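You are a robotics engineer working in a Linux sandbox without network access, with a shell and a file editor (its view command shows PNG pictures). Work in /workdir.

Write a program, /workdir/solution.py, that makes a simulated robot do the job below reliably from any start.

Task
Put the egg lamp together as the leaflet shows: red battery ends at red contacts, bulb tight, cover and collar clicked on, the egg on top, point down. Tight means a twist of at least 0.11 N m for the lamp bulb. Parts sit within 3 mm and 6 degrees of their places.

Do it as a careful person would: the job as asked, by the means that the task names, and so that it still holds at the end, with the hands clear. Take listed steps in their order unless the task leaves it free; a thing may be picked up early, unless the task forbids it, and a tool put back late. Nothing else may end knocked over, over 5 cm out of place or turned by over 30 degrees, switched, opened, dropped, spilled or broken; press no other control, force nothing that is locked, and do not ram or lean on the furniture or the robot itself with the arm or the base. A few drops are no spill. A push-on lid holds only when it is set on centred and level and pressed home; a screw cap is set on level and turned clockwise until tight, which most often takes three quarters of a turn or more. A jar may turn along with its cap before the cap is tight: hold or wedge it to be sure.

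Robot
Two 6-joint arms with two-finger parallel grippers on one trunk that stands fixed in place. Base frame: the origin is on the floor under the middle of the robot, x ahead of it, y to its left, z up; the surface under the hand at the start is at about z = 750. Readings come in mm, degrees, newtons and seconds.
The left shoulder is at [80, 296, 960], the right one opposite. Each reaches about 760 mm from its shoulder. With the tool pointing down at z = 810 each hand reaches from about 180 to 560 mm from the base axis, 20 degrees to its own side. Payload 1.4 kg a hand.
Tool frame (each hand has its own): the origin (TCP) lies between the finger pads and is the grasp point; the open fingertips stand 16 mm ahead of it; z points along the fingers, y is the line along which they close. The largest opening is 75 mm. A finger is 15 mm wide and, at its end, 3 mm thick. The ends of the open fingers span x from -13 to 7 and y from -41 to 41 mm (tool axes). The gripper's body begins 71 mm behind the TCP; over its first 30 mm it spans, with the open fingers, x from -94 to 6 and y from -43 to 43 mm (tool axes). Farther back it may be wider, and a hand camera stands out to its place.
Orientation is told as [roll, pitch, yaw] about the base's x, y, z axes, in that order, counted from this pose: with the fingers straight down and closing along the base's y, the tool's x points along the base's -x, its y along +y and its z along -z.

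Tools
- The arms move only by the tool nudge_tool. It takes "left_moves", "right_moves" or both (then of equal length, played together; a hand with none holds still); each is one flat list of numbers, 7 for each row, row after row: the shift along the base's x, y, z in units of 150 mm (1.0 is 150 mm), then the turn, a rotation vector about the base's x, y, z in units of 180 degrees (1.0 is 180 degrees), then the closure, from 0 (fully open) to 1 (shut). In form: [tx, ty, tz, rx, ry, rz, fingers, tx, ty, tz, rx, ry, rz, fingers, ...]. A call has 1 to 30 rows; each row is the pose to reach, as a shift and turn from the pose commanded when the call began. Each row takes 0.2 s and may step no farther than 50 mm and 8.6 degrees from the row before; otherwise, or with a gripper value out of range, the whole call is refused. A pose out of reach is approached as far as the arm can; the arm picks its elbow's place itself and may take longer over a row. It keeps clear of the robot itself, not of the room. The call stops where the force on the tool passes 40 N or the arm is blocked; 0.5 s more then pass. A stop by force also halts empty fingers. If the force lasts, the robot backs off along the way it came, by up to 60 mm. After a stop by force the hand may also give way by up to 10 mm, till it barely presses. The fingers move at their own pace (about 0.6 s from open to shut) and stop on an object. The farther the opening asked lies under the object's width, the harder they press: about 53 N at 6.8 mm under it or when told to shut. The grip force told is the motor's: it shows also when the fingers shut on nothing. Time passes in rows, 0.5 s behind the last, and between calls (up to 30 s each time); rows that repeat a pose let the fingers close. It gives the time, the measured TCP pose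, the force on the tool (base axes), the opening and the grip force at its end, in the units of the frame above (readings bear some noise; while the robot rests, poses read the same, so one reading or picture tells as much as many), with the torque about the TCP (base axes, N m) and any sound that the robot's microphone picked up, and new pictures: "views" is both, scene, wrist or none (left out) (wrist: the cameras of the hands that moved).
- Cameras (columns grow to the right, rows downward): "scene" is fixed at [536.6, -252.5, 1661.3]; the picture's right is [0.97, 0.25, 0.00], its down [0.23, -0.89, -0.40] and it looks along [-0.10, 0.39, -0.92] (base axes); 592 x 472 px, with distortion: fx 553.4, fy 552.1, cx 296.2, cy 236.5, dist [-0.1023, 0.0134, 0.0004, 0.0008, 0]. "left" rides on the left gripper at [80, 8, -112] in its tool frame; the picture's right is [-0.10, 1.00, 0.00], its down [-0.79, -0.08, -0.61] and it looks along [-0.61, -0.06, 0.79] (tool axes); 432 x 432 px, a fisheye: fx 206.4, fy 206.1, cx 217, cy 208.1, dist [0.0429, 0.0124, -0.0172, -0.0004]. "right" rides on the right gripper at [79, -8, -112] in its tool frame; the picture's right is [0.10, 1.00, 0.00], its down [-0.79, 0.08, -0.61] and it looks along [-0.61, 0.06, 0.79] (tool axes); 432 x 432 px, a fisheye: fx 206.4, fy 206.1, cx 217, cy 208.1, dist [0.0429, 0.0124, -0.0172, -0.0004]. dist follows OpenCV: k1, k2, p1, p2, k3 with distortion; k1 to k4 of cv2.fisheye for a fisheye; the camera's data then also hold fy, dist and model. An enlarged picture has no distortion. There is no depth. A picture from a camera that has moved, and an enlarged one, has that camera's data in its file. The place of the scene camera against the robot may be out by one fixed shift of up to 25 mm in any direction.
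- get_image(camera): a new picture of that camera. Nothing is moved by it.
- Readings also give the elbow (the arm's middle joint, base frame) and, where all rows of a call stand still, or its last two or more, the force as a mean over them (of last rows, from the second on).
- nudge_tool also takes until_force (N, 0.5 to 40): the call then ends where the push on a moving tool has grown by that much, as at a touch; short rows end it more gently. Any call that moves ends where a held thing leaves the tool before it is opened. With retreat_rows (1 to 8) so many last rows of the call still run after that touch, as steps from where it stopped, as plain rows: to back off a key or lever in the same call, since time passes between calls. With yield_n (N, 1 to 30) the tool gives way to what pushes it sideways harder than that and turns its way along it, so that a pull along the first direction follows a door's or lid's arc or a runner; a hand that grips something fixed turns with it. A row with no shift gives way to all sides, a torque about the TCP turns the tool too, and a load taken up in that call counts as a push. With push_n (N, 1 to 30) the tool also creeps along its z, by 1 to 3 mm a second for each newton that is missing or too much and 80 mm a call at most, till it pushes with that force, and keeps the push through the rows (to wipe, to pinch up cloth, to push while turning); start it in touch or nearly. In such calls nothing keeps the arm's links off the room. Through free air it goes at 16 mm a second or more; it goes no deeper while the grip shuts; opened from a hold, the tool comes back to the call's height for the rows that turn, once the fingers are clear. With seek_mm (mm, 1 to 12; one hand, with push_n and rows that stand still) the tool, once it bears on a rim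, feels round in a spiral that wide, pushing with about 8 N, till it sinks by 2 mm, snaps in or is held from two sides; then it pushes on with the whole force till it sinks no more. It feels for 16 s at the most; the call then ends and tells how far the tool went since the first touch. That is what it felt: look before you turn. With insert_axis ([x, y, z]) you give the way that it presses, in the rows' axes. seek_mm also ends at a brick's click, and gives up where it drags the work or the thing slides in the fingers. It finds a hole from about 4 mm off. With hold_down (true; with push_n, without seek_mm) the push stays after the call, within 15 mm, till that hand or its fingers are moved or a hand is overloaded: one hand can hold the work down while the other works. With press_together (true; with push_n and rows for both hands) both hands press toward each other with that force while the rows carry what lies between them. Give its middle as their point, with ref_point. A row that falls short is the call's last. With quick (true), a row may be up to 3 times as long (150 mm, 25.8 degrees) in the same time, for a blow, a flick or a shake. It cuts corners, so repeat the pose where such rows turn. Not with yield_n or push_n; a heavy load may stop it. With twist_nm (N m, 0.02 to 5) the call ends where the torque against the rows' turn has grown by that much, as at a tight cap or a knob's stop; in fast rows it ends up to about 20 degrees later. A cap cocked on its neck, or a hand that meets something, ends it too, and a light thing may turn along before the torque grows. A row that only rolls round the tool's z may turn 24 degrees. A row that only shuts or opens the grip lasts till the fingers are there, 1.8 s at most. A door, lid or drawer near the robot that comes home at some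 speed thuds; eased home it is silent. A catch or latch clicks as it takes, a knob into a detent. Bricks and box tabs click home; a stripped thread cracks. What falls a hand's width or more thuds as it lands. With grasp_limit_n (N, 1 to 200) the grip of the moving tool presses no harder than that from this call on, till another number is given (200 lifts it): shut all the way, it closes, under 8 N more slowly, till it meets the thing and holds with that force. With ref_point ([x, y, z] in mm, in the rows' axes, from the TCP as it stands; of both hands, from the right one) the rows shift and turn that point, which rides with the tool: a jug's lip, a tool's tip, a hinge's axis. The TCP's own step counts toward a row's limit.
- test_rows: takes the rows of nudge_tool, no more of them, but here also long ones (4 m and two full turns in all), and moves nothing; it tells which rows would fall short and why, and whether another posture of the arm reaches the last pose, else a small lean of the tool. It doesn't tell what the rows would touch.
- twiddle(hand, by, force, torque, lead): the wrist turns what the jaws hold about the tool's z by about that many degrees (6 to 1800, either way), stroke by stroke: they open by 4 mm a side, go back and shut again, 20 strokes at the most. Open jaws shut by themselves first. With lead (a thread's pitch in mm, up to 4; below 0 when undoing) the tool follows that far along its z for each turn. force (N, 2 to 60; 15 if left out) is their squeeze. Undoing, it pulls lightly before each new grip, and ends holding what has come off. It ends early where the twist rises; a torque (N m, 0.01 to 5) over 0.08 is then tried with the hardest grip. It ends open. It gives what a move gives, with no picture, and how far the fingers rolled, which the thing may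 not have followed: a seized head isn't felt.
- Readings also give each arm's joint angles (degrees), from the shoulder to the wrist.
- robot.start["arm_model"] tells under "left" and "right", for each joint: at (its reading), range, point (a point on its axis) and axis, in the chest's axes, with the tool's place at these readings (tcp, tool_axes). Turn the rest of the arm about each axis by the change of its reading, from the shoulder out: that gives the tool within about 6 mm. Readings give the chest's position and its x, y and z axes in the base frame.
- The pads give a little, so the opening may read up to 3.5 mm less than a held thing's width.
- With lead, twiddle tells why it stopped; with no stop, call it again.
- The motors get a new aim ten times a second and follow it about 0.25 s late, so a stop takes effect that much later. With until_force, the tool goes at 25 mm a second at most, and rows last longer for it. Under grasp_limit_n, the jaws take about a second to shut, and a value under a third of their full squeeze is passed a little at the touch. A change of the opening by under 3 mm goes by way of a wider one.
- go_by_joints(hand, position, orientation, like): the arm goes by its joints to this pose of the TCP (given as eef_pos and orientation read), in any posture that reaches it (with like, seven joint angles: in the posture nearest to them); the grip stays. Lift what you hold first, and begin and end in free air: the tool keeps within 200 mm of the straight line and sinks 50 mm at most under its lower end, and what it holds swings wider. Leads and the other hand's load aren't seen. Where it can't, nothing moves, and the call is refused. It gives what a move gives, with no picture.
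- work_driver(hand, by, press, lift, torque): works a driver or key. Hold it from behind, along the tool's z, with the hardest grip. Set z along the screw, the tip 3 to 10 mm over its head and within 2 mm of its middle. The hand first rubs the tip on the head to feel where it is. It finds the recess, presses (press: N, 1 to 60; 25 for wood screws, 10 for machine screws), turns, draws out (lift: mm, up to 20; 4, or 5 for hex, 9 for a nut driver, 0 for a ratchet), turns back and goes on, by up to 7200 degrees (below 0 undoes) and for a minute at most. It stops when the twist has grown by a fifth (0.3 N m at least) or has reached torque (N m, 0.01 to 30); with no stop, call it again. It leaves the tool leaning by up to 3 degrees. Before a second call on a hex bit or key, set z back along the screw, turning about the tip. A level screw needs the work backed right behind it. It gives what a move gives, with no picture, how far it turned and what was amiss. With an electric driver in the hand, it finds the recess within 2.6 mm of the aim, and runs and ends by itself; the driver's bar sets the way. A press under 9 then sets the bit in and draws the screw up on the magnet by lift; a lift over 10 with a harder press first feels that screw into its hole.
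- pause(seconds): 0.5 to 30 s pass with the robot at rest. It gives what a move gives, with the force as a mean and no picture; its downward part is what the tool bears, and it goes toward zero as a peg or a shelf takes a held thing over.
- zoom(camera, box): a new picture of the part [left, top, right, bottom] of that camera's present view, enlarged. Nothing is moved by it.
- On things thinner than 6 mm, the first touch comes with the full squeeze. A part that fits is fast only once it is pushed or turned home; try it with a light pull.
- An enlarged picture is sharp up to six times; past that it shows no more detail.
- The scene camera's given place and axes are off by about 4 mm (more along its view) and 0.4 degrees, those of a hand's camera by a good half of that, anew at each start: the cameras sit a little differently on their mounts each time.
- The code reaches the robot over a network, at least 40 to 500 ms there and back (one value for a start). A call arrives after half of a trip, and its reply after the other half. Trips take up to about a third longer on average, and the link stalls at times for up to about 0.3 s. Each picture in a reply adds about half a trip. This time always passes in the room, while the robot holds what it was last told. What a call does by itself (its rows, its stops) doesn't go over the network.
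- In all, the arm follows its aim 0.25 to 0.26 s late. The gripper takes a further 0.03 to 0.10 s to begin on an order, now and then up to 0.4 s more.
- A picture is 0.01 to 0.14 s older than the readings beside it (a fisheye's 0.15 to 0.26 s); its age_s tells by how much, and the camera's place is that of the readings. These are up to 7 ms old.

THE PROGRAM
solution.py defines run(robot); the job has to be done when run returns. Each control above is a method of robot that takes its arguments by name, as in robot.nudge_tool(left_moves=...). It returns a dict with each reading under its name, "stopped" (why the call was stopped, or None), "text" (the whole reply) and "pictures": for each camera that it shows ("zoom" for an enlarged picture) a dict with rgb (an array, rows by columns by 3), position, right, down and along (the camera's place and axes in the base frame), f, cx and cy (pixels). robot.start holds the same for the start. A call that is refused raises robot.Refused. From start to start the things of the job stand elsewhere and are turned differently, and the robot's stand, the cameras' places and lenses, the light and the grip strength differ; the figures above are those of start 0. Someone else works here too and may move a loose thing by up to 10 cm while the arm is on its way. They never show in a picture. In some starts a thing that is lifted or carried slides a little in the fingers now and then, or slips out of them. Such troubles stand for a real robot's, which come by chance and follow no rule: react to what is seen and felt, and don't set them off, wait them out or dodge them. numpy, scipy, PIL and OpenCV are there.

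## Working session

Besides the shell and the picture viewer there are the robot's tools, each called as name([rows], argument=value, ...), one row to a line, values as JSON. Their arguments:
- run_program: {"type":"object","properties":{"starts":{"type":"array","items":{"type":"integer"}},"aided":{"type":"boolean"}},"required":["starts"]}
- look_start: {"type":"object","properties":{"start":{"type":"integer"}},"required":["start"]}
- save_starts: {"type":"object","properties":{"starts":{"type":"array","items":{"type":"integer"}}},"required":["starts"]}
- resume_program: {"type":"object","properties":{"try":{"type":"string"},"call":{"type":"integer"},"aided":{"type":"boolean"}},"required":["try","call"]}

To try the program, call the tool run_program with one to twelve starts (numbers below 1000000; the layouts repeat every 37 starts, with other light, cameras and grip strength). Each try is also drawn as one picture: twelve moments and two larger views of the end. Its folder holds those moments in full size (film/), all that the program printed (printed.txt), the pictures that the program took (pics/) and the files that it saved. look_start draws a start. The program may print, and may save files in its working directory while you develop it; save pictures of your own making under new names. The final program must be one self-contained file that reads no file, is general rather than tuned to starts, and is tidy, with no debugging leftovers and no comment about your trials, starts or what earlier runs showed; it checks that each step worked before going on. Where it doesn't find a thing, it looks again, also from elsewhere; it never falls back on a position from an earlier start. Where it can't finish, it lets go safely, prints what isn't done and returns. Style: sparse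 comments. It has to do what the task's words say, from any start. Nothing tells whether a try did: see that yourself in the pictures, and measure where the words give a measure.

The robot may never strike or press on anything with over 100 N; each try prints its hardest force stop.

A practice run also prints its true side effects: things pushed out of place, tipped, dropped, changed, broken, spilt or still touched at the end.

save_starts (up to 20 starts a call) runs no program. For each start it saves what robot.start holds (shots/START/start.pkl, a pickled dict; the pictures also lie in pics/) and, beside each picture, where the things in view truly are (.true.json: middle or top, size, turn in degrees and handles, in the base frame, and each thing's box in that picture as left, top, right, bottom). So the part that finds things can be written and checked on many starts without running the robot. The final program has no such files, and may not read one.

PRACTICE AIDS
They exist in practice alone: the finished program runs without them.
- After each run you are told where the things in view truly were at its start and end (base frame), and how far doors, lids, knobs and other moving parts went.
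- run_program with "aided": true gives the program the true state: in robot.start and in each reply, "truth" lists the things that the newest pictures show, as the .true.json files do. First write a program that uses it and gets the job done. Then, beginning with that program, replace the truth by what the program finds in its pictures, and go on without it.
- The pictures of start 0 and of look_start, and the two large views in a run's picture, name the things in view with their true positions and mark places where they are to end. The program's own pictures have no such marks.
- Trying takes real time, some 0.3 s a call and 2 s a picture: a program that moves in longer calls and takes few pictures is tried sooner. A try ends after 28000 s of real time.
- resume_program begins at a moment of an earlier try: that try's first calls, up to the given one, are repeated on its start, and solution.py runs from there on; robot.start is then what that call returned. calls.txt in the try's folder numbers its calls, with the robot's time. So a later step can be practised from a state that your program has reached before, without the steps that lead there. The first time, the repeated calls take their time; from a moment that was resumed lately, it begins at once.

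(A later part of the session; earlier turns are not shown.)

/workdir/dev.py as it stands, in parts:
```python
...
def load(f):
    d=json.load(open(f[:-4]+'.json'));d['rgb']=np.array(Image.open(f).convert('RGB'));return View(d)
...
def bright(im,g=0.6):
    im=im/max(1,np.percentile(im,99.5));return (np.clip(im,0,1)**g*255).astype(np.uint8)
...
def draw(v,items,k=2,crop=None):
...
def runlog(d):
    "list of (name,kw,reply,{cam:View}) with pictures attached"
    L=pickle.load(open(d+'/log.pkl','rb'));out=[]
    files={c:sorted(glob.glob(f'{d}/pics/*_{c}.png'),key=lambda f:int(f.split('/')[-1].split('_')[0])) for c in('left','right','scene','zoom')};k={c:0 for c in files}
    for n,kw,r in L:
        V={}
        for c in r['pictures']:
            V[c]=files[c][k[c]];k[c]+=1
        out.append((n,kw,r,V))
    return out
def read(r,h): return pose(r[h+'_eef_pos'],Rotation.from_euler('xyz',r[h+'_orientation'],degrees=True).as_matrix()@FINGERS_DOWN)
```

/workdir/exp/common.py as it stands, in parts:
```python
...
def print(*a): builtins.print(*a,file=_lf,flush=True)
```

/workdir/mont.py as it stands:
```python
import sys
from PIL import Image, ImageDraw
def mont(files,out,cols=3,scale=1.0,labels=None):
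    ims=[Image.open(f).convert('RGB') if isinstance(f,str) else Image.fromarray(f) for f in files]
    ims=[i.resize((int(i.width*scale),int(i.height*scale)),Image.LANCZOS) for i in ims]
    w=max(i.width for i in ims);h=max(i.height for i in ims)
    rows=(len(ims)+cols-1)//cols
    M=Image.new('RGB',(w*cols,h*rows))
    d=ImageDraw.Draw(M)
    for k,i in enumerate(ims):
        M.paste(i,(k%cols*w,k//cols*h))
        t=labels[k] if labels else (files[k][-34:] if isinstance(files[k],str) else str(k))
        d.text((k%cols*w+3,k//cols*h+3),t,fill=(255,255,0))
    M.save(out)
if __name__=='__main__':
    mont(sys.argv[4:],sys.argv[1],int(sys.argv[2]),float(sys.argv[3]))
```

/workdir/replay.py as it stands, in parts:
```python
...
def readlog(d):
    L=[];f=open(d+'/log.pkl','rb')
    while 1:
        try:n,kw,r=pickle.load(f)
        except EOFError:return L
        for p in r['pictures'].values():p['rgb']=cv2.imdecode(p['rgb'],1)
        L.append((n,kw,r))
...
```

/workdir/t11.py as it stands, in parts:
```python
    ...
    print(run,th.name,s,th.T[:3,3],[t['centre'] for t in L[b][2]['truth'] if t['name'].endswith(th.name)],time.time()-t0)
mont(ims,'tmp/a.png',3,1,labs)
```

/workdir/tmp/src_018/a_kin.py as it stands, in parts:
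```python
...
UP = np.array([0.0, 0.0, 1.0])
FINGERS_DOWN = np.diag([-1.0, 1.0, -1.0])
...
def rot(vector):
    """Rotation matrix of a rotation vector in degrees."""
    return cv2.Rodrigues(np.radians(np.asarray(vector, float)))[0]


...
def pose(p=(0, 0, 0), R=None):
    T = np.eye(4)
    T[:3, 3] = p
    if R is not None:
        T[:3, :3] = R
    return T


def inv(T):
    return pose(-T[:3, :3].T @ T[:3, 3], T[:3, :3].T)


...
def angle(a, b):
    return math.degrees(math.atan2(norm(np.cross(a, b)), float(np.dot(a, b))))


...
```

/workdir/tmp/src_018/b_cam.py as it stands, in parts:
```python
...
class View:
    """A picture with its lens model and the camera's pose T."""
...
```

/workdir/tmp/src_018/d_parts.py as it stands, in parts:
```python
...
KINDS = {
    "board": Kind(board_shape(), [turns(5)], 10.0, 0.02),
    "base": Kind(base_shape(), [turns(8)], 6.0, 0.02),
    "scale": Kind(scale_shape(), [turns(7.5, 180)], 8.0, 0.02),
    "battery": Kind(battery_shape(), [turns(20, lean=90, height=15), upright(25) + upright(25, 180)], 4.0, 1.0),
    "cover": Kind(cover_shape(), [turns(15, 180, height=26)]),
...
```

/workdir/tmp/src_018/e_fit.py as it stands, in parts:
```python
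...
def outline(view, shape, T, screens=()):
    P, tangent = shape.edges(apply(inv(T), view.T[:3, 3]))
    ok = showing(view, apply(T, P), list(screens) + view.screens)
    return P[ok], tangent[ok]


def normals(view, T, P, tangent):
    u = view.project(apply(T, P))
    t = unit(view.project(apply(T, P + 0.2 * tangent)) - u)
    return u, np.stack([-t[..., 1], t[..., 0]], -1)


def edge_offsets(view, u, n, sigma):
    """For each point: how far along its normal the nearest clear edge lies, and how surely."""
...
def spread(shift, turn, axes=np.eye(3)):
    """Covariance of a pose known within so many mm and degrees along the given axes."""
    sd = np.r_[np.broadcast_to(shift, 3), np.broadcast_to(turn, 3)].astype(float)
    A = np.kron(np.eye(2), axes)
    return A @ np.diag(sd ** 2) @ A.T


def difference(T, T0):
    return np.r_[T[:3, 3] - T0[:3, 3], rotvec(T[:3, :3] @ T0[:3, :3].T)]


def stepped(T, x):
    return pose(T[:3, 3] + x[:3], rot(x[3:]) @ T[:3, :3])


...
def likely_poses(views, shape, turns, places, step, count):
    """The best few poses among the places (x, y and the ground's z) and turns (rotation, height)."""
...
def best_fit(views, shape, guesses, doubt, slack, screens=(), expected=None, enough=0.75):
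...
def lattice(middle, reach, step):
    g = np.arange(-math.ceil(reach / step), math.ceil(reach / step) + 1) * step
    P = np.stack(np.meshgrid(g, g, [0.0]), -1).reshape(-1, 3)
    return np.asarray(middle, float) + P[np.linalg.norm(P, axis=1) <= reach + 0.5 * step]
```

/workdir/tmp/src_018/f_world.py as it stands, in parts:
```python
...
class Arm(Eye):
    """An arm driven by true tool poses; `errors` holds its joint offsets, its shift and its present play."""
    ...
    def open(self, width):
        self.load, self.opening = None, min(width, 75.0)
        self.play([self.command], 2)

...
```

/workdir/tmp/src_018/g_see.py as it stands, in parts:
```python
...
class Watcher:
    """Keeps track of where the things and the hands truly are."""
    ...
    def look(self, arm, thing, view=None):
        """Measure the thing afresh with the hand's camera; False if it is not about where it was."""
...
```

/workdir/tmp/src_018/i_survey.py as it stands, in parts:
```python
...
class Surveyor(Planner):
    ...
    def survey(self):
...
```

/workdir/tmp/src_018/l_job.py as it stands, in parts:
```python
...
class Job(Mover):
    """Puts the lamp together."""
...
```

run_program(starts=[20,21,22,23,24,25,26,27,28,29,30,31])

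```text
start 20: the program ran to its end; ended at 729 s after 291 calls; force stops 0; side effects: none; picture: runs/019_start20/film.png
truly, at the start (base frame, mm): egg lamp base middle [600.0, -53.0, 774.0], turned 32.0 degrees; battery middle [276.0, 89.0, 774.0], turned -47.0 degrees; battery middle [320.0, 130.0, 774.0], turned -47.0 degrees; lamp chimney middle [544.0, 95.0, 797.0], turned -150.0 degrees; lens middle [485.0, 171.0, 769.0], turned 76.0 degrees; white duck egg middle [378.0, -52.0, 789.0], turned -125.0 degrees; battery cover middle [365.0, 222.0, 784.0], turned -152.0 degrees; lamp bulb middle [315.0, 4.0, 784.0], turned 17.0 degrees; rubber collar middle [484.0, 36.0, 769.0], turned -97.0 degrees; lamp parts board middle [416.0, 111.0, 765.0], turned -47.0 degrees; egg lamp leaflet middle [676.0, 259.0, 883.0], turned -44.0 degrees
truly, at the end (base frame, mm): egg lamp base middle [497.0, -165.0, 774.0], turned 126.0 degrees; battery middle [502.0, -212.0, 793.0], turned -54.0 degrees; battery middle [538.0, -186.0, 793.0], turned 126.0 degrees; lamp chimney middle [473.0, -131.0, 817.0], turned 169.0 degrees; lens middle [472.0, -131.0, 856.0], turned 25.0 degrees; white duck egg middle [473.0, -131.0, 897.0], turned -164.0 degrees; battery cover middle [521.0, -199.0, 804.0], turned 126.0 degrees; lamp bulb middle [472.0, -131.0, 808.0], turned 169.0 degrees; rubber collar middle [473.0, -131.0, 868.0], turned -120.0 degrees; wide aluminium pot middle [115.0, 805.0, 838.0], turned -45.0 degrees; lamp parts board middle [416.0, 111.0, 765.0], turned -47.0 degrees
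truly, parts that move: timer dial turns from 0 (shut) to 355 (open) degrees: 0 at the start, 0 to 0 on the way, 0 at the end; kitchen scale tare button slides from 0 (shut) to 2 (open) mm: -0 at the start, -0 to -0 on the way, -0 at the end
The lamp is put together.

start 21: the program ran to its end; ended at 721 s after 296 calls; force stops 0; side effects: none; picture: runs/019_start21/film.png
truly, at the start (base frame, mm): egg lamp base middle [619.0, -71.0, 774.0], turned -153.0 degrees; battery middle [234.0, 92.0, 774.0], turned -45.0 degrees; battery middle [276.0, 134.0, 774.0], turned -45.0 degrees; lamp chimney middle [494.0, 82.0, 797.0], turned 120.0 degrees; lens middle [363.0, 101.0, 769.0], turned -45.0 degrees; white duck egg middle [360.0, -9.0, 790.0], turned -45.0 degrees; battery cover middle [343.0, 241.0, 784.0], turned -33.0 degrees; lamp bulb middle [284.0, 28.0, 784.0], turned 95.0 degrees; rubber collar middle [433.0, 22.0, 769.0], turned -151.0 degrees; lamp parts board middle [374.0, 119.0, 765.0], turned -45.0 degrees; egg lamp leaflet middle [693.0, 281.0, 883.0], turned -39.0 degrees
truly, at the end (base frame, mm): egg lamp base middle [495.0, -113.0, 774.0], turned -142.0 degrees; battery middle [541.0, -103.0, 793.0], turned 38.0 degrees; battery middle [513.0, -70.0, 793.0], turned -142.0 degrees; lamp chimney middle [462.0, -139.0, 817.0], turned 80.0 degrees; lens middle [463.0, -139.0, 856.0], turned -76.0 degrees; white duck egg middle [462.0, -139.0, 897.0], turned -57.0 degrees; battery cover middle [527.0, -87.0, 804.0], turned -141.0 degrees; lamp bulb middle [462.0, -139.0, 807.0], turned -124.0 degrees; rubber collar middle [462.0, -139.0, 868.0], turned -171.0 degrees; lamp parts board middle [374.0, 119.0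, 765.0], turned -45.0 degrees; wide aluminium pot middle [116.0, 804.0, 838.0], turned -45.0 degrees
truly, parts that move: timer dial turns from 0 (shut) to 355 (open) degrees: 0 at the start, 0 to 0 on the way, 0 at the end; kitchen scale tare button slides from 0 (shut) to 2 (open) mm: -0 at the start, -0 to -0 on the way, -0 at the end
The lamp is put together.

start 22: the program ran to its end; ended at 1091 s after 444 calls; force stops 0; side effects: none; picture: runs/019_start22/film.png
truly, at the start (base frame, mm): egg lamp base middle [720.0, -93.0, 774.0], turned 77.0 degrees; battery middle [408.0, 105.0, 774.0], turned -47.0 degrees; battery middle [451.0, 146.0, 774.0], turned -47.0 degrees; lamp chimney middle [622.0, 165.0, 797.0], turned 19.0 degrees; lens middle [537.0, 110.0, 769.0], turned -47.0 degrees; white duck egg middle [475.0, -78.0, 781.0], turned 24.0 degrees; battery cover middle [516.0, 260.0, 784.0], turned -100.0 degrees; lamp bulb middle [440.0, 38.0, 784.0], turned -176.0 degrees; rubber collar middle [598.0, 32.0, 769.0], turned 60.0 degrees; lamp parts board middle [548.0, 128.0, 765.0], turned -47.0 degrees
truly, at the end (base frame, mm): egg lamp base middle [593.0, -158.0, 774.0], turned 135.0 degrees; battery middle [606.0, -203.0, 793.0], turned -45.0 degrees; battery middle [637.0, -172.0, 793.0], turned 135.0 degrees; lamp chimney middle [564.0, -128.0, 817.0], turned -31.0 degrees; lens middle [564.0, -128.0, 856.0], turned -69.0 degrees; white duck egg middle [564.0, -128.0, 897.0], turned 17.0 degrees; battery cover middle [623.0, -188.0, 804.0], turned 135.0 degrees; lamp bulb middle [563.0, -128.0, 808.0], turned -12.0 degrees; rubber collar middle [564.0, -128.0, 868.0], turned 40.0 degrees; wide aluminium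 pot middle [257.0, 805.0, 838.0], turned -45.0 degrees
truly, parts that move: kitchen scale tare button slides from 0 (shut) to 2 (open) mm: -0 at the start, -0 to -0 on the way, -0 at the end; timer dial turns from 0 (shut) to 355 (open) degrees: 0 at the start, 0 to 0 on the way, 0 at the end
The lamp is put together.

start 23: the program ran to its end; ended at 915 s after 323 calls; force stops 0; side effects: none; picture: runs/019_start23/film.png
truly, at the start (base frame, mm): egg lamp base middle [521.0, -522.0, 774.0], turned 143.0 degrees; battery middle [328.0, -175.0, 774.0], turned -90.0 degrees; battery middle [388.0, -175.0, 774.0], turned -90.0 degrees; lamp chimney middle [529.0, -273.0, 797.0], turned 28.0 degrees; lens middle [634.0, -63.0, 761.0], turned -144.0 degrees; white duck egg middle [396.0, -514.0, 772.0], turned 98.0 degrees; battery cover middle [515.0, -175.0, 784.0], turned -90.0 degrees; lamp bulb middle [348.0, -288.0, 784.0], turned -156.0 degrees; rubber collar middle [440.0, -335.0, 769.0], turned -90.0 degrees; lamp parts board middle [445.0, -255.0, 765.0], turned -90.0 degrees
truly, at the end (base frame, mm): egg lamp base middle [382.0, -519.0, 774.0], turned 144.0 degrees; battery middle [401.0, -562.0, 793.0], turned -36.0 degrees; battery middle [428.0, -526.0, 793.0], turned 144.0 degrees; lamp chimney middle [348.0, -495.0, 817.0], turned -11.0 degrees; white duck egg middle [348.0, -494.0, 897.0], turned -61.0 degrees; battery cover middle [416.0, -544.0, 804.0], turned 144.0 degrees; lamp bulb middle [348.0, -495.0, 807.0], turned -23.0 degrees; rubber collar middle [348.0, -495.0, 868.0], turned -87.0 degrees; lamp parts board middle [445.0, -255.0, 765.0], turned -90.0 degrees; kitchen scale middle [430.0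, -720.0, 759.0], turned -90.0 degrees; kitchen scale tare button middle [344.0, -775.0, 769.0], slid to -0.0 (shut 0.0, open 2.0); boiled egg middle [649.0, 379.0, 860.0], turned -101.0 degrees
truly, parts that move: kitchen scale tare button slides from 0 (shut) to 2 (open) mm: -0 at the start, -0 to -0 on the way, -0 at the end; timer dial turns from 0 (shut) to 355 (open) degrees: 0 at the start, 0 to 0 on the way, 0 at the end
The lamp is put together.

start 24: the program ran to its end; ended at 1022 s after 387 calls; force stops 0; side effects: none; picture: runs/019_start24/film.png
truly, at the start (base frame, mm): egg lamp base middle [699.0, -47.0, 774.0], turned -165.0 degrees; battery middle [294.0, 95.0, 774.0], turned -37.0 degrees; battery middle [330.0, 143.0, 774.0], turned -37.0 degrees; lamp chimney middle [393.0, 79.0, 797.0], turned 169.0 degrees; lens middle [462.0, 195.0, 769.0], turned 36.0 degrees; white duck egg middle [581.0, -68.0, 773.0], turned -112.0 degrees; battery cover middle [330.0, 249.0, 782.0], turned 83.0 degrees; lamp bulb middle [331.0, 26.0, 784.0], turned -85.0 degrees; rubber collar middle [521.0, 67.0, 769.0], turned 162.0 degrees; lamp parts board middle [428.0, 141.0, 765.0], turned -37.0 degrees
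truly, at the end (base frame, mm): egg lamp base middle [517.0, -131.0, 774.0], turned 137.0 degrees; battery middle [533.0, -175.0, 793.0], turned -43.0 degrees; battery middle [562.0, -143.0, 793.0], turned 137.0 degrees; lamp chimney middle [487.0, -103.0, 817.0], turned 146.0 degrees; lens middle [487.0, -103.0, 856.0], turned -3.0 degrees; white duck egg middle [487.0, -103.0, 897.0], turned -115.0 degrees; battery cover middle [548.0, -160.0, 804.0], turned -43.0 degrees; lamp bulb middle [486.0, -103.0, 808.0], turned 73.0 degrees; rubber collar middle [487.0, -103.0, 868.0], turned 155.0 degrees; boiled egg middle [155.0, 692.0, 860.0], turned -56.0 degrees; boiled egg middle [61.0, 710.0, 848.0], turned 171.0 degrees; partly peeled egg middle [230.0, 807.0, 884.0], turned 32.0 degrees; wide aluminium pot middle [186.0, 804.0, 838.0], turned -45.0 degrees; lamp parts board middle [428.0, 141.0, 765.0], turned -37.0 degrees; speckled boiled egg middle [290.0, 850.0, 860.0], turned 127.0 degrees
truly, parts that move: kitchen scale tare button slides from 0 (shut) to 2 (open) mm: -0 at the start, -0 to -0 on the way, -0 at the end; timer dial turns from 0 (shut) to 355 (open) degrees: 0 at the start, 0 to 0 on the way, 0 at the end
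The lamp is put together.

start 25: the program ran to its end; ended at 721 s after 233 calls; force stops 0; side effects: none; picture: runs/019_start25/film.png
truly, at the start (base frame, mm): egg lamp base middle [619.0, -64.0, 774.0], turned 46.0 degrees; battery middle [279.0, 67.0, 774.0], turned -40.0 degrees; battery middle [318.0, 113.0, 774.0], turned -40.0 degrees; lamp chimney middle [538.0, 141.0, 797.0], turned 70.0 degrees; lens middle [420.0, 207.0, 769.0], turned -111.0 degrees; white duck egg middle [403.0, -72.0, 789.0], turned 139.0 degrees; battery cover middle [321.0, 237.0, 781.0], turned 129.0 degrees; lamp bulb middle [366.0, 9.0, 784.0], turned -178.0 degrees; rubber collar middle [472.0, 10.0, 769.0], turned 117.0 degrees; lamp parts board middle [416.0, 106.0, 765.0], turned -40.0 degrees; egg lamp leaflet middle [699.0, 289.0, 883.0], turned -40.0 degrees
truly, at the end (base frame, mm): egg lamp base middle [485.0, -155.0, 774.0], turned 45.0 degrees; battery middle [472.0, -199.0, 793.0], turned 45.0 degrees; battery middle [440.0, -170.0, 793.0], turned -135.0 degrees; lamp chimney middle [538.0, 141.0, 797.0], turned 70.0 degrees; lens middle [420.0, 207.0, 769.0], turned -111.0 degrees; white duck egg middle [403.0, -72.0, 789.0], turned 139.0 degrees; battery cover middle [456.0, -185.0, 804.0], turned 45.0 degrees; lamp bulb middle [515.0, -125.0, 808.0], turned -19.0 degrees; rubber collar middle [472.0, 10.0, 769.0], turned 117.0 degrees; boiled egg middle [130.0, 689.0, 851.0], turned -171.0 degrees; boiled egg middle [84.0, 692.0, 860.0], turned -56.0 degrees; boiled egg middle [-10.0, 710.0, 848.0], turned 171.0 degrees; wide aluminium pot middle [116.0, 804.0, 838.0], turned -45.0 degrees; speckled boiled egg middle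 [219.0, 850.0, 860.0], turned 127.0 degrees; lamp parts board middle [416.0, 106.0, 765.0], turned -40.0 degrees
truly, parts that move: timer dial turns from 0 (shut) to 355 (open) degrees: 0 at the start, 0 to 0 on the way, 0 at the end; kitchen scale tare button slides from 0 (shut) to 2 (open) mm: -0 at the start, -0 to -0 on the way, -0 at the end
Not put in place: chimney, lens, collar, egg (no hand can bring the chimney to its place).

start 26: the program ran to its end; ended at 665 s after 277 calls; force stops 0; side effects: none; picture: runs/019_start26/film.png
truly, at the start (base frame, mm): egg lamp base middle [680.0, -93.0, 774.0], turned -169.0 degrees; battery middle [303.0, 2.0, 774.0], turned -40.0 degrees; battery middle [342.0, 48.0, 774.0], turned -40.0 degrees; lamp chimney middle [473.0, 131.0, 797.0], turned -27.0 degrees; lens middle [451.0, 38.0, 769.0], turned -131.0 degrees; white duck egg middle [436.0, -88.0, 790.0], turned -40.0 degrees; battery cover middle [397.0, 241.0, 781.0], turned 16.0 degrees; lamp bulb middle [372.0, -47.0, 784.0], turned -40.0 degrees; rubber collar middle [497.0, -16.0, 769.0], turned -40.0 degrees; lamp parts board middle [440.0, 40.0, 765.0], turned -40.0 degrees
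truly, at the end (base frame, mm): egg lamp base middle [535.0, -222.0, 774.0], turned 132.0 degrees; battery middle [547.0, -267.0, 793.0], turned -48.0 degrees; battery middle [578.0, -237.0, 793.0], turned 132.0 degrees; lamp chimney middle [507.0, -191.0, 817.0], turned -54.0 degrees; lens middle [506.0, -192.0, 856.0], turned -137.0 degrees; white duck egg middle [507.0, -191.0, 897.0], turned -60.0 degrees; battery cover middle [563.0, -253.0, 804.0], turned -48.0 degrees; lamp bulb middle [506.0, -191.0, 808.0], turned 118.0 degrees; rubber collar middle [507.0, -191.0, 868.0], turned -54.0 degrees; boiled egg middle [155.0, 621.0, 860.0], turned -56.0 degrees; boiled egg middle [225.0, 667.0, 857.0], turned 115.0 degrees; boiled egg middle [181.0, 657.0, 857.0], turned -151.0 degrees; boiled egg middle [271.0, 688.0, 853.0], turned 164.0 degrees; boiled egg middle [140.0, 675.0, 850.0], turned -52.0 degrees; partly peeled egg middle [230.0, 737.0, 884.0], turned 32.0 degrees; boiled egg middle [299.0, 727.0, 850.0], turned -144.0 degrees
truly, parts that move: timer dial turns from 0 (shut) to 355 (open) degrees: 0 at the start, 0 to 0 on the way, 0 at the end; kitchen scale tare button slides from 0 (shut) to 2 (open) mm: -0 at the start, -0 to -0 on the way, -0 at the end
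The lamp is put together.

start 27: the program ran to its end; ended at 656 s after 282 calls; force stops 0; side effects: none; picture: runs/019_start27/film.png
truly, at the start (base frame, mm): egg lamp base middle [671.0, -136.0, 774.0], turned 141.0 degrees; battery middle [288.0, -17.0, 774.0], turned -46.0 degrees; battery middle [331.0, 25.0, 774.0], turned -46.0 degrees; lamp chimney middle [488.0, 95.0, 797.0], turned -95.0 degrees; lens middle [440.0, 12.0, 769.0], turned -121.0 degrees; white duck egg middle [468.0, -151.0, 781.0], turned -122.0 degrees; battery cover middle [376.0, 177.0, 781.0], turned -83.0 degrees; lamp bulb middle [380.0, -62.0, 784.0], turned 110.0 degrees; rubber collar middle [480.0, -53.0, 769.0], turned -46.0 degrees; lamp parts board middle [428.0, 8.0, 765.0], turned -46.0 degrees
truly, at the end (base frame, mm): egg lamp base middle [533.0, -215.0, 774.0], turned 142.0 degrees; battery middle [554.0, -259.0, 793.0], turned -38.0 degrees; battery middle [579.0, -224.0, 793.0], turned 142.0 degrees; lamp chimney middle [500.0, -190.0, 817.0], turned -129.0 degrees; lens middle [499.0, -190.0, 856.0], turned -146.0 degrees; white duck egg middle [500.0, -190.0, 897.0], turned -125.0 degrees; battery cover middle [567.0, -241.0, 804.0], turned 142.0 degrees; lamp bulb middle [500.0, -190.0, 808.0], turned -89.0 degrees; rubber collar middle [500.0, -190.0, 868.0], turned -52.0 degrees; partly peeled egg middle [230.0, 737.0, 884.0], turned 32.0 degrees; wide aluminium pot middle [186.0, 734.0, 838.0], turned -45.0 degrees; speckled boiled egg middle [290.0, 779.0, 860.0], turned 127.0 degrees; boiled egg middle [160.0, 849.0, 849.0], turned -136.0 degrees
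truly, parts that move: kitchen scale tare button slides from 0 (shut) to 2 (open) mm: -0 at the start, -0 to -0 on the way, -0 at the end; timer dial turns from 0 (shut) to 355 (open) degrees: 0 at the start, 0 to 0 on the way, 0 at the end
The lamp is put together.

start 28: the program ran to its end; ended at 646 s after 281 calls; force stops 0; side effects: none; picture: runs/019_start28/film.png
truly, at the start (base frame, mm): egg lamp base middle [550.0, -89.0, 774.0], turned -97.0 degrees; battery middle [247.0, 85.0, 774.0], turned -40.0 degrees; battery middle [285.0, 132.0, 774.0], turned -40.0 degrees; lamp chimney middle [444.0, 196.0, 797.0], turned -57.0 degrees; lens middle [374.0, 106.0, 769.0], turned -40.0 degrees; white duck egg middle [338.0, -38.0, 789.0], turned -174.0 degrees; battery cover middle [327.0, 221.0, 784.0], turned 131.0 degrees; lamp bulb middle [313.0, 71.0, 784.0], turned 106.0 degrees; rubber collar middle [442.0, 70.0, 769.0], turned -40.0 degrees; lamp parts board middle [383.0, 125.0, 765.0], turned -40.0 degrees; egg lamp leaflet middle [718.0, 282.0, 883.0], turned -41.0 degrees
truly, at the end (base frame, mm): egg lamp base middle [489.0, -117.0, 774.0], turned -119.0 degrees; battery middle [528.0, -92.0, 793.0], turned 60.0 degrees; battery middle [491.0, -71.0, 793.0], turned -120.0 degrees; lamp chimney middle [468.0, -154.0, 817.0], turned -97.0 degrees; lens middle [468.0, -154.0, 856.0], turned -78.0 degrees; white duck egg middle [468.0, -154.0, 897.0], turned 161.0 degrees; battery cover middle [510.0, -81.0, 804.0], turned 60.0 degrees; lamp bulb middle [468.0, -154.0, 808.0], turned -115.0 degrees; rubber collar middle [468.0, -154.0, 868.0], turned -39.0 degrees; wide aluminium pot middle [116.0, 804.0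, 838.0], turned -45.0 degrees; lamp parts board middle [383.0, 125.0, 765.0], turned -40.0 degrees
truly, parts that move: timer dial turns from 0 (shut) to 355 (open) degrees: 0 at the start, 0 to 0 on the way, 0 at the end; kitchen scale tare button slides from 0 (shut) to 2 (open) mm: -0 at the start, -0 to -0 on the way, -0 at the end
The lamp is put together.

start 29: the program ran to its end; ended at 888 s after 355 calls; force stops 0; side effects: none; picture: runs/019_start29/film.png
truly, at the start (base frame, mm): egg lamp base middle [696.0, -80.0, 774.0], turned 27.0 degrees; battery middle [344.0, 14.0, 774.0], turned -39.0 degrees; battery middle [382.0, 60.0, 774.0], turned -39.0 degrees; lamp chimney middle [545.0, 112.0, 797.0], turned 22.0 degrees; lens middle [472.0, 36.0, 769.0], turned -39.0 degrees; white duck egg middle [479.0, -74.0, 790.0], turned -39.0 degrees; battery cover middle [408.0, 225.0, 781.0], turned 12.0 degrees; lamp bulb middle [394.0, -36.0, 784.0], turned -21.0 degrees; rubber collar middle [539.0, 0.0, 769.0], turned -39.0 degrees; lamp parts board middle [480.0, 55.0, 765.0], turned -39.0 degrees
truly, at the end (base frame, mm): egg lamp base middle [568.0, -198.0, 774.0], turned 124.0 degrees; battery middle [573.0, -244.0, 793.0], turned -56.0 degrees; battery middle [610.0, -220.0, 793.0], turned 124.0 degrees; lamp chimney middle [544.0, -163.0, 817.0], turned -23.0 degrees; lens middle [544.0, -164.0, 856.0], turned -67.0 degrees; white duck egg middle [544.0, -163.0, 897.0], turned -69.0 degrees; battery cover middle [591.0, -233.0, 804.0], turned -56.0 degrees; lamp bulb middle [544.0, -164.0, 808.0], turned 127.0 degrees; rubber collar middle [544.0, -163.0, 868.0], turned -44.0 degrees; boiled egg middle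 [190.0, 656.0, 860.0], turned -56.0 degrees; partly peeled egg middle [265.0, 772.0, 884.0], turned 32.0 degrees; wide aluminium pot middle [222.0, 769.0, 838.0], turned -45.0 degrees; speckled boiled egg middle [325.0, 815.0, 860.0], turned 127.0 degrees
truly, parts that move: kitchen scale tare button slides from 0 (shut) to 2 (open) mm: -0 at the start, -0 to -0 on the way, -0 at the end; timer dial turns from 0 (shut) to 355 (open) degrees: 0 at the start, 0 to 0 on the way, 0 at the end
The lamp is put together.

start 30: the program ran to its end; ended at 626 s after 276 calls; force stops 0; side effects: none; picture: runs/019_start30/film.png
truly, at the start (base frame, mm): egg lamp base middle [603.0, 24.0, 774.0], turned 68.0 degrees; battery middle [277.0, 168.0, 774.0], turned -46.0 degrees; battery middle [320.0, 210.0, 774.0], turned -46.0 degrees; lamp chimney middle [561.0, 169.0, 797.0], turned 141.0 degrees; lens middle [406.0, 174.0, 769.0], turned -46.0 degrees; white duck egg middle [382.0, 30.0, 789.0], turned 164.0 degrees; battery cover middle [407.0, 446.0, 776.0], turned 156.0 degrees; lamp bulb middle [322.0, 100.0, 784.0], turned -92.0 degrees; rubber collar middle [468.0, 130.0, 769.0], turned -46.0 degrees; lamp parts board middle [417.0, 191.0, 765.0], turned -46.0 degrees; egg lamp leaflet middle [724.0, 356.0, 883.0], turned -52.0 degrees
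truly, at the end (base frame, mm): egg lamp base middle [492.0, -64.0, 774.0], turned 133.0 degrees; battery middle [505.0, -110.0, 793.0], turned -47.0 degrees; battery middle [538.0, -80.0, 793.0], turned 133.0 degrees; lamp chimney middle [463.0, -33.0, 817.0], turned 110.0 degrees; lens middle [463.0, -33.0, 856.0], turned -71.0 degrees; white duck egg middle [463.0, -33.0, 897.0], turned 141.0 degrees; battery cover middle [521.0, -95.0, 804.0], turned 133.0 degrees; lamp bulb middle [464.0, -34.0, 808.0], turned 68.0 degrees; rubber collar middle [463.0, -33.0, 868.0], turned -82.0 degrees; boiled egg middle [258.0, 794.0, 842.0], turned -144.0 degrees; lamp parts board middle [417.0, 191.0, 765.0], turned -46.0 degrees
truly, parts that move: kitchen scale tare button slides from 0 (shut) to 2 (open) mm: -0 at the start, -0 to -0 on the way, -0 at the end; timer dial turns from 0 (shut) to 355 (open) degrees: 0 at the start, 0 to 0 on the way, 0 at the end
The lamp is put together.

start 31: the program ran to its end; ended at 610 s after 257 calls; force stops 0; side effects: none; picture: runs/019_start31/film.png
truly, at the start (base frame, mm): egg lamp base middle [606.0, -48.0, 774.0], turned -153.0 degrees; battery middle [278.0, 63.0, 774.0], turned -41.0 degrees; battery middle [318.0, 108.0, 774.0], turned -41.0 degrees; lamp chimney middle [451.0, 179.0, 797.0], turned 74.0 degrees; lens middle [390.0, 74.0, 769.0], turned -140.0 degrees; white duck egg middle [409.0, -30.0, 790.0], turned -41.0 degrees; battery cover middle [341.0, 260.0, 781.0], turned 176.0 degrees; lamp bulb middle [305.0, 2.0, 784.0], turned -2.0 degrees; rubber collar middle [472.0, 41.0, 769.0], turned -41.0 degrees; lamp parts board middle [415.0, 98.0, 765.0], turned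 -41.0 degrees; egg lamp leaflet middle [676.0, 240.0, 883.0], turned -47.0 degrees
truly, at the end (base frame, mm): egg lamp base middle [491.0, -137.0, 774.0], turned -137.0 degrees; battery middle [537.0, -126.0, 793.0], turned 43.0 degrees; battery middle [507.0, -93.0, 793.0], turned -137.0 degrees; lamp chimney middle [461.0, -166.0, 817.0], turned 42.0 degrees; lens middle [461.0, -167.0, 856.0], turned -173.0 degrees; white duck egg middle [461.0, -166.0, 897.0], turned -59.0 degrees; battery cover middle [522.0, -109.0, 804.0], turned 43.0 degrees; lamp bulb middle [461.0, -166.0, 808.0], turned 141.0 degrees; rubber collar middle [461.0, -166.0, 868.0], turned -51.0 degrees; boiled egg middle [200.0, 759.0, 853.0], turned 164.0 degrees; boiled egg middle [228.0, 797.0, 850.0], turned -144.0 degrees; boiled egg middle [185.0, 817.0, 848.0], turned 152.0 degrees; wide aluminium pot middle [115.0, 805.0, 838.0], turned -45.0 degrees; boiled egg middle [32.0, 777.0, 850.0], turned 30.0 degrees; speckled boiled egg middle [218.0, 850.0, 860.0], turned 127.0 degrees; lamp parts board middle [416.0, 98.0, 765.0], turned -41.0 degrees
truly, parts that move: timer dial turns from 0 (shut) to 355 (open) degrees: 0 at the start, 0 to 0 on the way, 0 at the end; kitchen scale tare button slides from 0 (shut) to 2 (open) mm: -0 at the start, -0 to -0 on the way, -0 at the end
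The lamp is put together.
```

```bash
cd /workdir; ls runs/019_start25 runs/019_start25/pics | tr '\n' ' ' | cut -c1-3000; tail -62 runs/019_start25/calls.txt | cut -c1-150
```

```text
runs/019_start25: calls.txt film film.png pics printed.txt solution.py  runs/019_start25/pics: 000_left.json 000_left.png 000_right.json 000_right.png 000_scene.json 000_scene.png 004_scene.json 004_scene.png 007_left.json 007_left.png 008_zoom.json 008_zoom.png 011_left.json 011_left.png 012_zoom.json 012_zoom.png 015_left.json 015_left.png 018_left.json 018_left.png 023_right.json 023_right.png 024_zoom.json 024_zoom.png 027_right.json 027_right.png 028_zoom.json 028_zoom.png 031_right.json 031_right.png 034_right.json 034_right.png 038_zoom.json 038_zoom.png 043_zoom.json 043_zoom.png 046_zoom.json 046_zoom.png 048_zoom.json 048_zoom.png 056_right.json 056_right.png 059_zoom.json 059_zoom.png 061_zoom.json 061_zoom.png 068_right.json 068_right.png 071_scene.json 071_scene.png 074_zoom.json 074_zoom.png 076_zoom.json 076_zoom.png 081_zoom.json 081_zoom.png 084_zoom.json 084_zoom.png 087_zoom.json 087_zoom.png 094_zoom.json 094_zoom.png 096_scene.json 096_scene.png 098_zoom.json 098_zoom.png 101_zoom.json 101_zoom.png 105_zoom.json 105_zoom.png 109_zoom.json 109_zoom.png 111_zoom.json 111_zoom.png 119_zoom.json 119_zoom.png 121_scene.json 121_scene.png 123_zoom.json 123_zoom.png 126_zoom.json 126_zoom.png 129_zoom.json 129_zoom.png 131_zoom.json 131_zoom.png 133_zoom.json 133_zoom.png 144_zoom.json 144_zoom.png 146_zoom.json 146_zoom.png 149_zoom.json 149_zoom.png 152_zoom.json 152_zoom.png 155_zoom.json 155_zoom.png 162_zoom.json 162_zoom.png 165_scene.json 165_scene.png 167_zoom.json 167_zoom.png 169_zoom.json 169_zoom.png 173_zoom.json 173_zoom.png 175_zoom.json 175_zoom.png 177_zoom.json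 177_zoom.png 185_zoom.json 185_zoom.png 187_zoom.json 187_zoom.png 189_zoom.json 189_zoom.png 197_zoom.json 197_zoom.png 200_zoom.json 200_zoom.png 202_zoom.json 202_zoom.png 211_zoom.json 211_zoom.png 215_zoom.json 215_zoom.png 217_zoom.json 217_zoom.png 225_zoom.json 225_zoom.png 229_zoom.json 229_zoom.png 231_zoom.json 231_zoom.png 239_zoom.json 239_zoom.png 243_zoom.json 243_zoom.png 245_zoom.json 245_zoom.png 252_zoom.json 252_zoom.png 254_scene.json 254_scene.png 256_zoom.json 256_zoom.png 
172 481.0 s nudge_tool
173 483.1 s nudge_tool
174 486.0 s nudge_tool
175 487.1 s go_by_joints
176 487.5 s zoom
177 495.8 s nudge_tool
178 498.1 s nudge_tool
179 498.5 s zoom
180 502.1 s nudge_tool
181 502.6 s zoom
182 504.5 s nudge_tool
183 507.2 s nudge_tool
184 513.7 s nudge_tool
185 515.5 s nudge_tool
186 517.2 s nudge_tool
187 519.9 s nudge_tool
188 521.0 s go_by_joints
189 521.4 s zoom
190 529.8 s nudge_tool
191 532.3 s nudge_tool
192 532.7 s zoom
193 536.4 s nudge_tool
194 536.8 s zoom
195 538.8 s nudge_tool
196 541.5 s nudge_tool
197 548.0 s nudge_tool
198 549.7 s nudge_tool
199 551.4 s nudge_tool
200 554.3 s nudge_tool
201 555.5 s go_by_joints
202 555.9 s zoom
203 564.4 s nudge_tool
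204 567.5 s nudge_tool
205 568.0 s zoom
206 571.6 s nudge_tool
207 572.0 s zoom
208 575.0 s nudge_tool
209 580.2 s nudge_tool
210 581.7 s nudge_tool
211 583.5 s nudge_tool
212 586.1 s nudge_tool
213 587.3 s go_by_joints
214 587.7 s zoom
215 593.9 s nudge_tool
216 594.3 s get_image
217 602.4 s nudge_tool
218 602.8 s zoom
219 604.5 s go_by_joints
220 605.6 s go_by_joints
221 623.6 s go_by_joints
222 624.7 s go_by_joints
223 642.6 s go_by_joints
224 643.7 s go_by_joints
225 660.0 s go_by_joints
226 661.1 s go_by_joints
227 677.9 s go_by_joints
228 679.0 s go_by_joints
229 696.1 s go_by_joints
230 697.2 s go_by_joints
231 714.2 s go_by_joints
232 715.3 s go_by_joints
233 720.7 s nudge_tool
```

View /workdir/runs/019_start25/film.png

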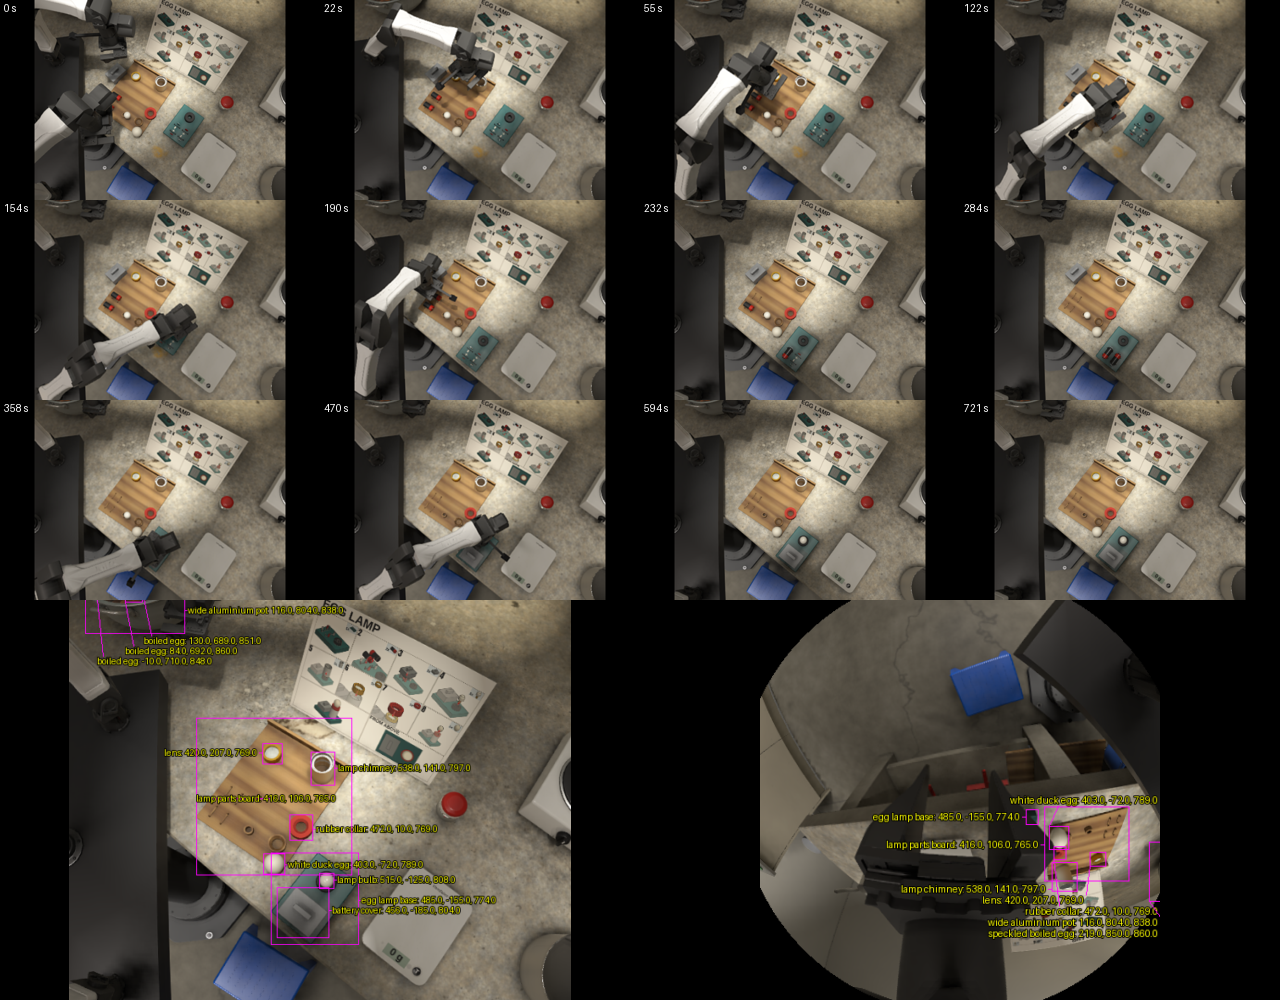

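```bash
cd /workdir; cat > t15.py <<'EOF'
from dev import *
d='runs/019_start25/pics/'
v=load(d+'256_zoom.png');sh=KINDS['chimney'].shape
T=pose((538,141,797))
sl=[(rot([a,b,0]),0) for a in(-5,0,5) for b in (-5,0,5)]
P=np.concatenate([lattice(T[:3,3]+UP*z,50,2) for z in(-16,-8,0,8,16)])
f=best_fit([v],sh,likely_poses([v],sh,sl,P,2,6),spread(10,5),3,enough=1);print(f.score,f.T[:3,3])
P,tg=outline(v,sh,f.T);lip=np.hypot(P[:,0],P[:,1])<20
print(lip.sum(),edge_offsets(v,*normals(v,f.T,P[lip],tg[lip]),1.5)[1].mean())
mont([cv2.resize(bright(v.rgb),None,fx=2,fy=2),draw(v,[(sh,f.T)],2)],'tmp/a.png',2,.8,['',''])
EOF
./py t15.py
```

```text
0.7909444649790506 [541.6  137.2  796.45]
24 0.7149299998657774
```

View /workdir/tmp/a.png

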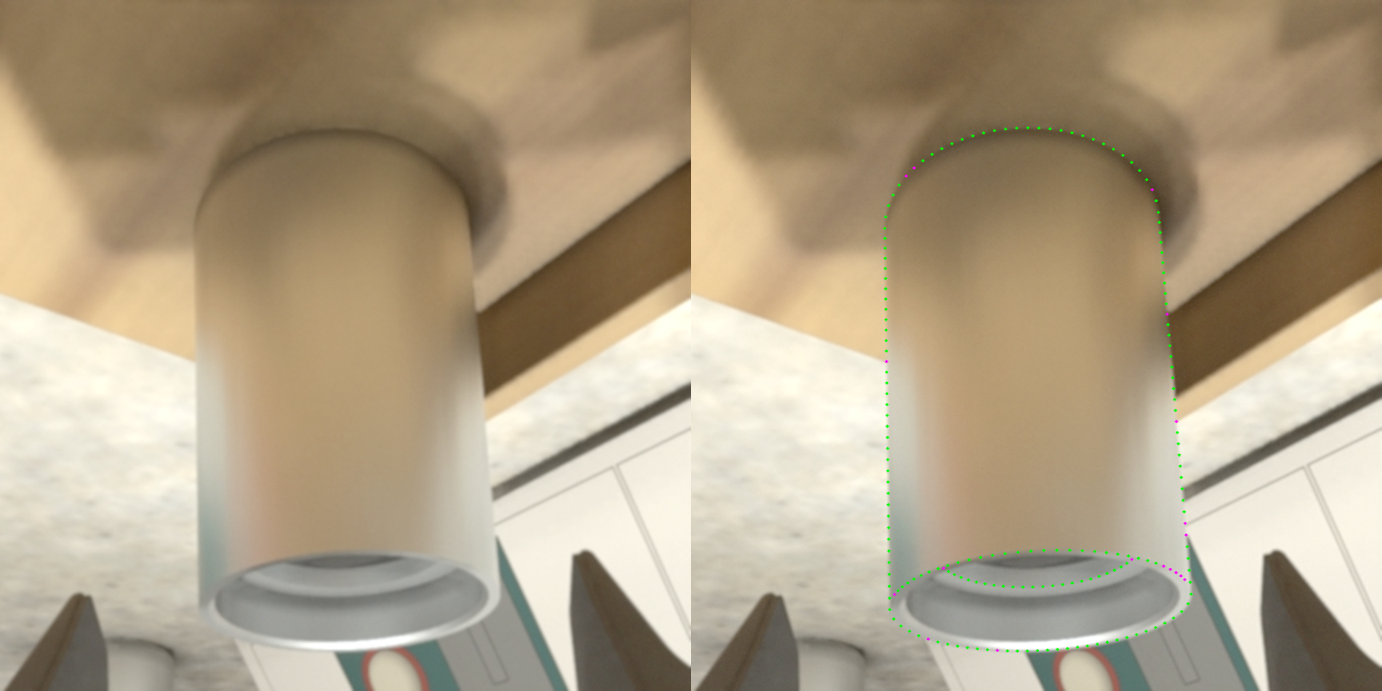

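```bash
cd /workdir; cat > pr.py <<'EOF'
"a stand-in robot that serves a clean run's pictures and follows commands exactly"
from dev import *
def pic(f):
    d=json.load(open(f[:-4]+'.json'));d['rgb']=np.array(Image.open(f).convert('RGB'));return d
from replay import readlog
L0=readlog('runs/018_start93')[0][2]
class R0:start=L0
MOUNT={n:Arm(R0,n).given_mount for n in('left','right')}
class PR:
    class Refused(Exception):pass
    def __init__(s,d):
        s.files=sorted(glob.glob(d+'/pics/*.png'))[3:];P={c:pic(f'{d}/pics/000_{c}.png') for c in('scene','left','right')}
        s.T={n:View(P[n]).T@inv(MOUNT[n]) for n in MOUNT};s.w=dict(left=75,right=75);s.start={**s.reply(),'pictures':P}
    def reply(s):
        r=dict(text='',stopped=None)
        for n,T in s.T.items():r[n+'_eef_pos']=T[:3,3];r[n+'_orientation']=Rotation.from_matrix(T[:3,:3]@FINGERS_DOWN).as_euler('xyz',degrees=True);r[n+'_width']=s.w[n]
        return r
    def nudge_tool(s,**k):
        for n in s.T:
            if n+'_moves' in k:x=np.array(k[n+'_moves'][-7:]);s.T[n]=stepped(getattr(s.job,n).command,x[:6]*np.repeat([150,180],3));s.w[n]=75*(1-x[6])
        return s.reply()
    def get_image(s,camera):f=s.files.pop(0);assert camera in f,f;return {'pictures':{camera:pic(f)}}
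    def zoom(s,camera,box):return s.get_image('zoom')
def surveyed(d):
    r=PR(d);r.job=j=Job(r);j.survey();return j
EOF
cat > t15.py <<'EOF'
from pr import *
import copy
d='runs/019_start25';j=surveyed(d);th=j.parts[5];print(th.T[:3,3],angle(th.T[:3,2],UP))
v=View(pic(d+'/pics/256_zoom.png'));print(v.T[:3,3],v.T[:3,2])
for arm in (j.right,):
    arm.width=72;T0=th.T;print(j.look(arm,th,v),difference(th.T,T0))
    P,tg=outline(v,th.shape,th.T);lip=np.hypot(P[:,0],P[:,1])<20
    print(lip.sum(),[edge_offsets(v,*normals(v,th.T,P[lip],tg[lip]),s)[1].mean() for s in(1.5,2.5,4)])
mont([draw(v,[(th.shape,th.T)],2)],'tmp/a.png',1,.7,[''])
EOF
./py t15.py
```

```text
Traceback (most recent call last):
  File "/workdir/t15.py", line 3, in <module>
    d='runs/019_start25';j=surveyed(d);th=j.parts[5];print(th.T[:3,3],angle(th.T[:3,2],UP))
                           ~~~~~~~~^^^
  File "/workdir/pr.py", line 25, in surveyed
    r=PR(d);r.job=j=Job(r);j.survey();return j
                           ~~~~~~~~^^
  File "/workdir/src/i_survey.py", line 84, in survey
    self.refind(part)
    ~~~~~~~~~~~^^^^^^
  File "/workdir/src/i_survey.py", line 112, in refind
    views.append(self.visit(middle, distance, spin).snap() if distance else self.overview())
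                 ~~~~~~~~~~~~~~~~~~~~~~~~~~~~~~~~~~~~~~~^^
  File "/workdir/src/f_world.py", line 88, in snap
    return self.place(View(self.robot.get_image(camera=self.name)["pictures"][self.name]))
                           ~~~~~~~~~~~~~~~~~~~~^^^^^^^^^^^^^^^^^^
  File "/workdir/pr.py", line 22, in get_image
    def get_image(s,camera):f=s.files.pop(0);assert camera in f,f;return {'pictures':{camera:pic(f)}}
                                                    ^^^^^^^^^^^
AssertionError: runs/019_start25/pics/043_zoom.png
```

```bash
cd /workdir; cat runs/019_start25/pics/038_zoom.json; echo; cat runs/019_start25/pics/007_left.json; echo; ./py -c "
from replay import readlog
L=readlog('runs/018_start93')
for i in (3,4,5):
    for c,p in L[i][2]['pictures'].items():print(c,{k:v for k,v in p.items() if k!='rgb'})
"; cat >> pr.py <<'EOF'
_s=Watcher.search
def _search(s,th,*a,**k):
    r=_s(s,th,*a,**k);print('search',th.name,round(r,2),None if th.T is None else (th.T[:3,3],round(angle(th.T[:3,2],UP))));return r
Watcher.search=_search
EOF
./py t15.py 2>&1 | grep search
```

```text
{"position": [243.7, 101.6, 1022.8], "right": [0.7881, 0.6143, -0.0395], "down": [0.4978, -0.5984, 0.6279], "along": [0.362, -0.5145, -0.7773], "f": 865.8, "cx": 205.8, "cy": 690.8, "age_s": 0.16}
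{"position": [339.8, 144.8, 1065.3], "right": [0.5676, 0.8233, 0.0075], "down": [0.5905, -0.4134, 0.6931], "along": [0.5738, -0.389, -0.7208], "f": 206.4, "cx": 217.0, "cy": 208.1, "fy": 206.1, "dist": [0.0429, 0.0124, -0.0172, -0.0004], "model": "fisheye", "age_s": 0.156}
scene {'position': array([ 502.4, -526.5, 1500.9]), 'right': array([0.9812, 0.1929, 0.    ]), 'down': array([ 0.1389, -0.7065, -0.694 ]), 'along': array([-0.1338,  0.681 , -0.72  ]), 'f': 521.3, 'cx': 296.2, 'cy': 236.5, 'fy': 520.1, 'dist': array([-0.1023,  0.0134,  0.0004,  0.0008,  0.    ]), 'model': 'radial', 'age_s': 0.05}
left {'position': array([ 331.3,  127.7, 1068.9]), 'right': array([0.6151, 0.7885, 0.005 ]), 'down': array([ 0.5918, -0.4657,  0.658 ]), 'along': array([ 0.5211, -0.4017, -0.753 ]), 'f': 206.4, 'cx': 217.0, 'cy': 208.1, 'fy': 206.1, 'dist': array([ 0.0429,  0.0124, -0.0172, -0.0004]), 'model': 'fisheye', 'age_s': 0.188}
search base 0.79 (array([629.7 , -71.04, 750.  ]), 0)
search scale 0.92 (array([ 717.47, -246.64,  750.  ]), 0)
search collar 0.74 (array([483.41,   2.06, 769.27]), 1)
search battery 0.7 (array([290.42,  58.62, 774.22]), 90)
search battery 0.74 (array([328.9 , 104.59, 774.31]), 90)
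search lens 0.71 (array([430.45, 199.  , 769.77]), 1)
search cover 0.74 (array([332.01, 228.05, 781.89]), 6)
search chimney 0.7 (array([548.11, 132.28, 795.3 ]), 1)
search egg 0.69 (array([414.84, -80.27, 789.7 ]), 3)
search bulb 0.74 (array([377.78,   0.05, 785.5 ]), 0)
search egg 0.0 (array([414.84, -80.27, 789.7 ]), 3)
```

```bash
cd /workdir; sed -i 's/r.job=j=Job(r);j.survey()/r.job=j=Job(r);j.confirm=lambda t:True;j.survey()/' pr.py; ./py t15.py 2>&1 | grep -v search;./py -c "
from dev import *
d='runs/019_start25/pics/'
mont([bright(load(d+f).rgb) for f in('038_zoom.png','043_zoom.png')]+[np.array(Image.open('tmp/a.png'))],'tmp/a.png',3,1,['']*3)"
```

```text
[548.11 132.28 795.3 ] 1.1230239666131143
[368.9 146.7 894.8] [ 0.97 -0.06 -0.23]
False [0. 0. 0. 0. 0. 0.]
18 [np.float64(0.20481689775890657), np.float64(0.29719404987276515), np.float64(0.39028800593196444)]
```

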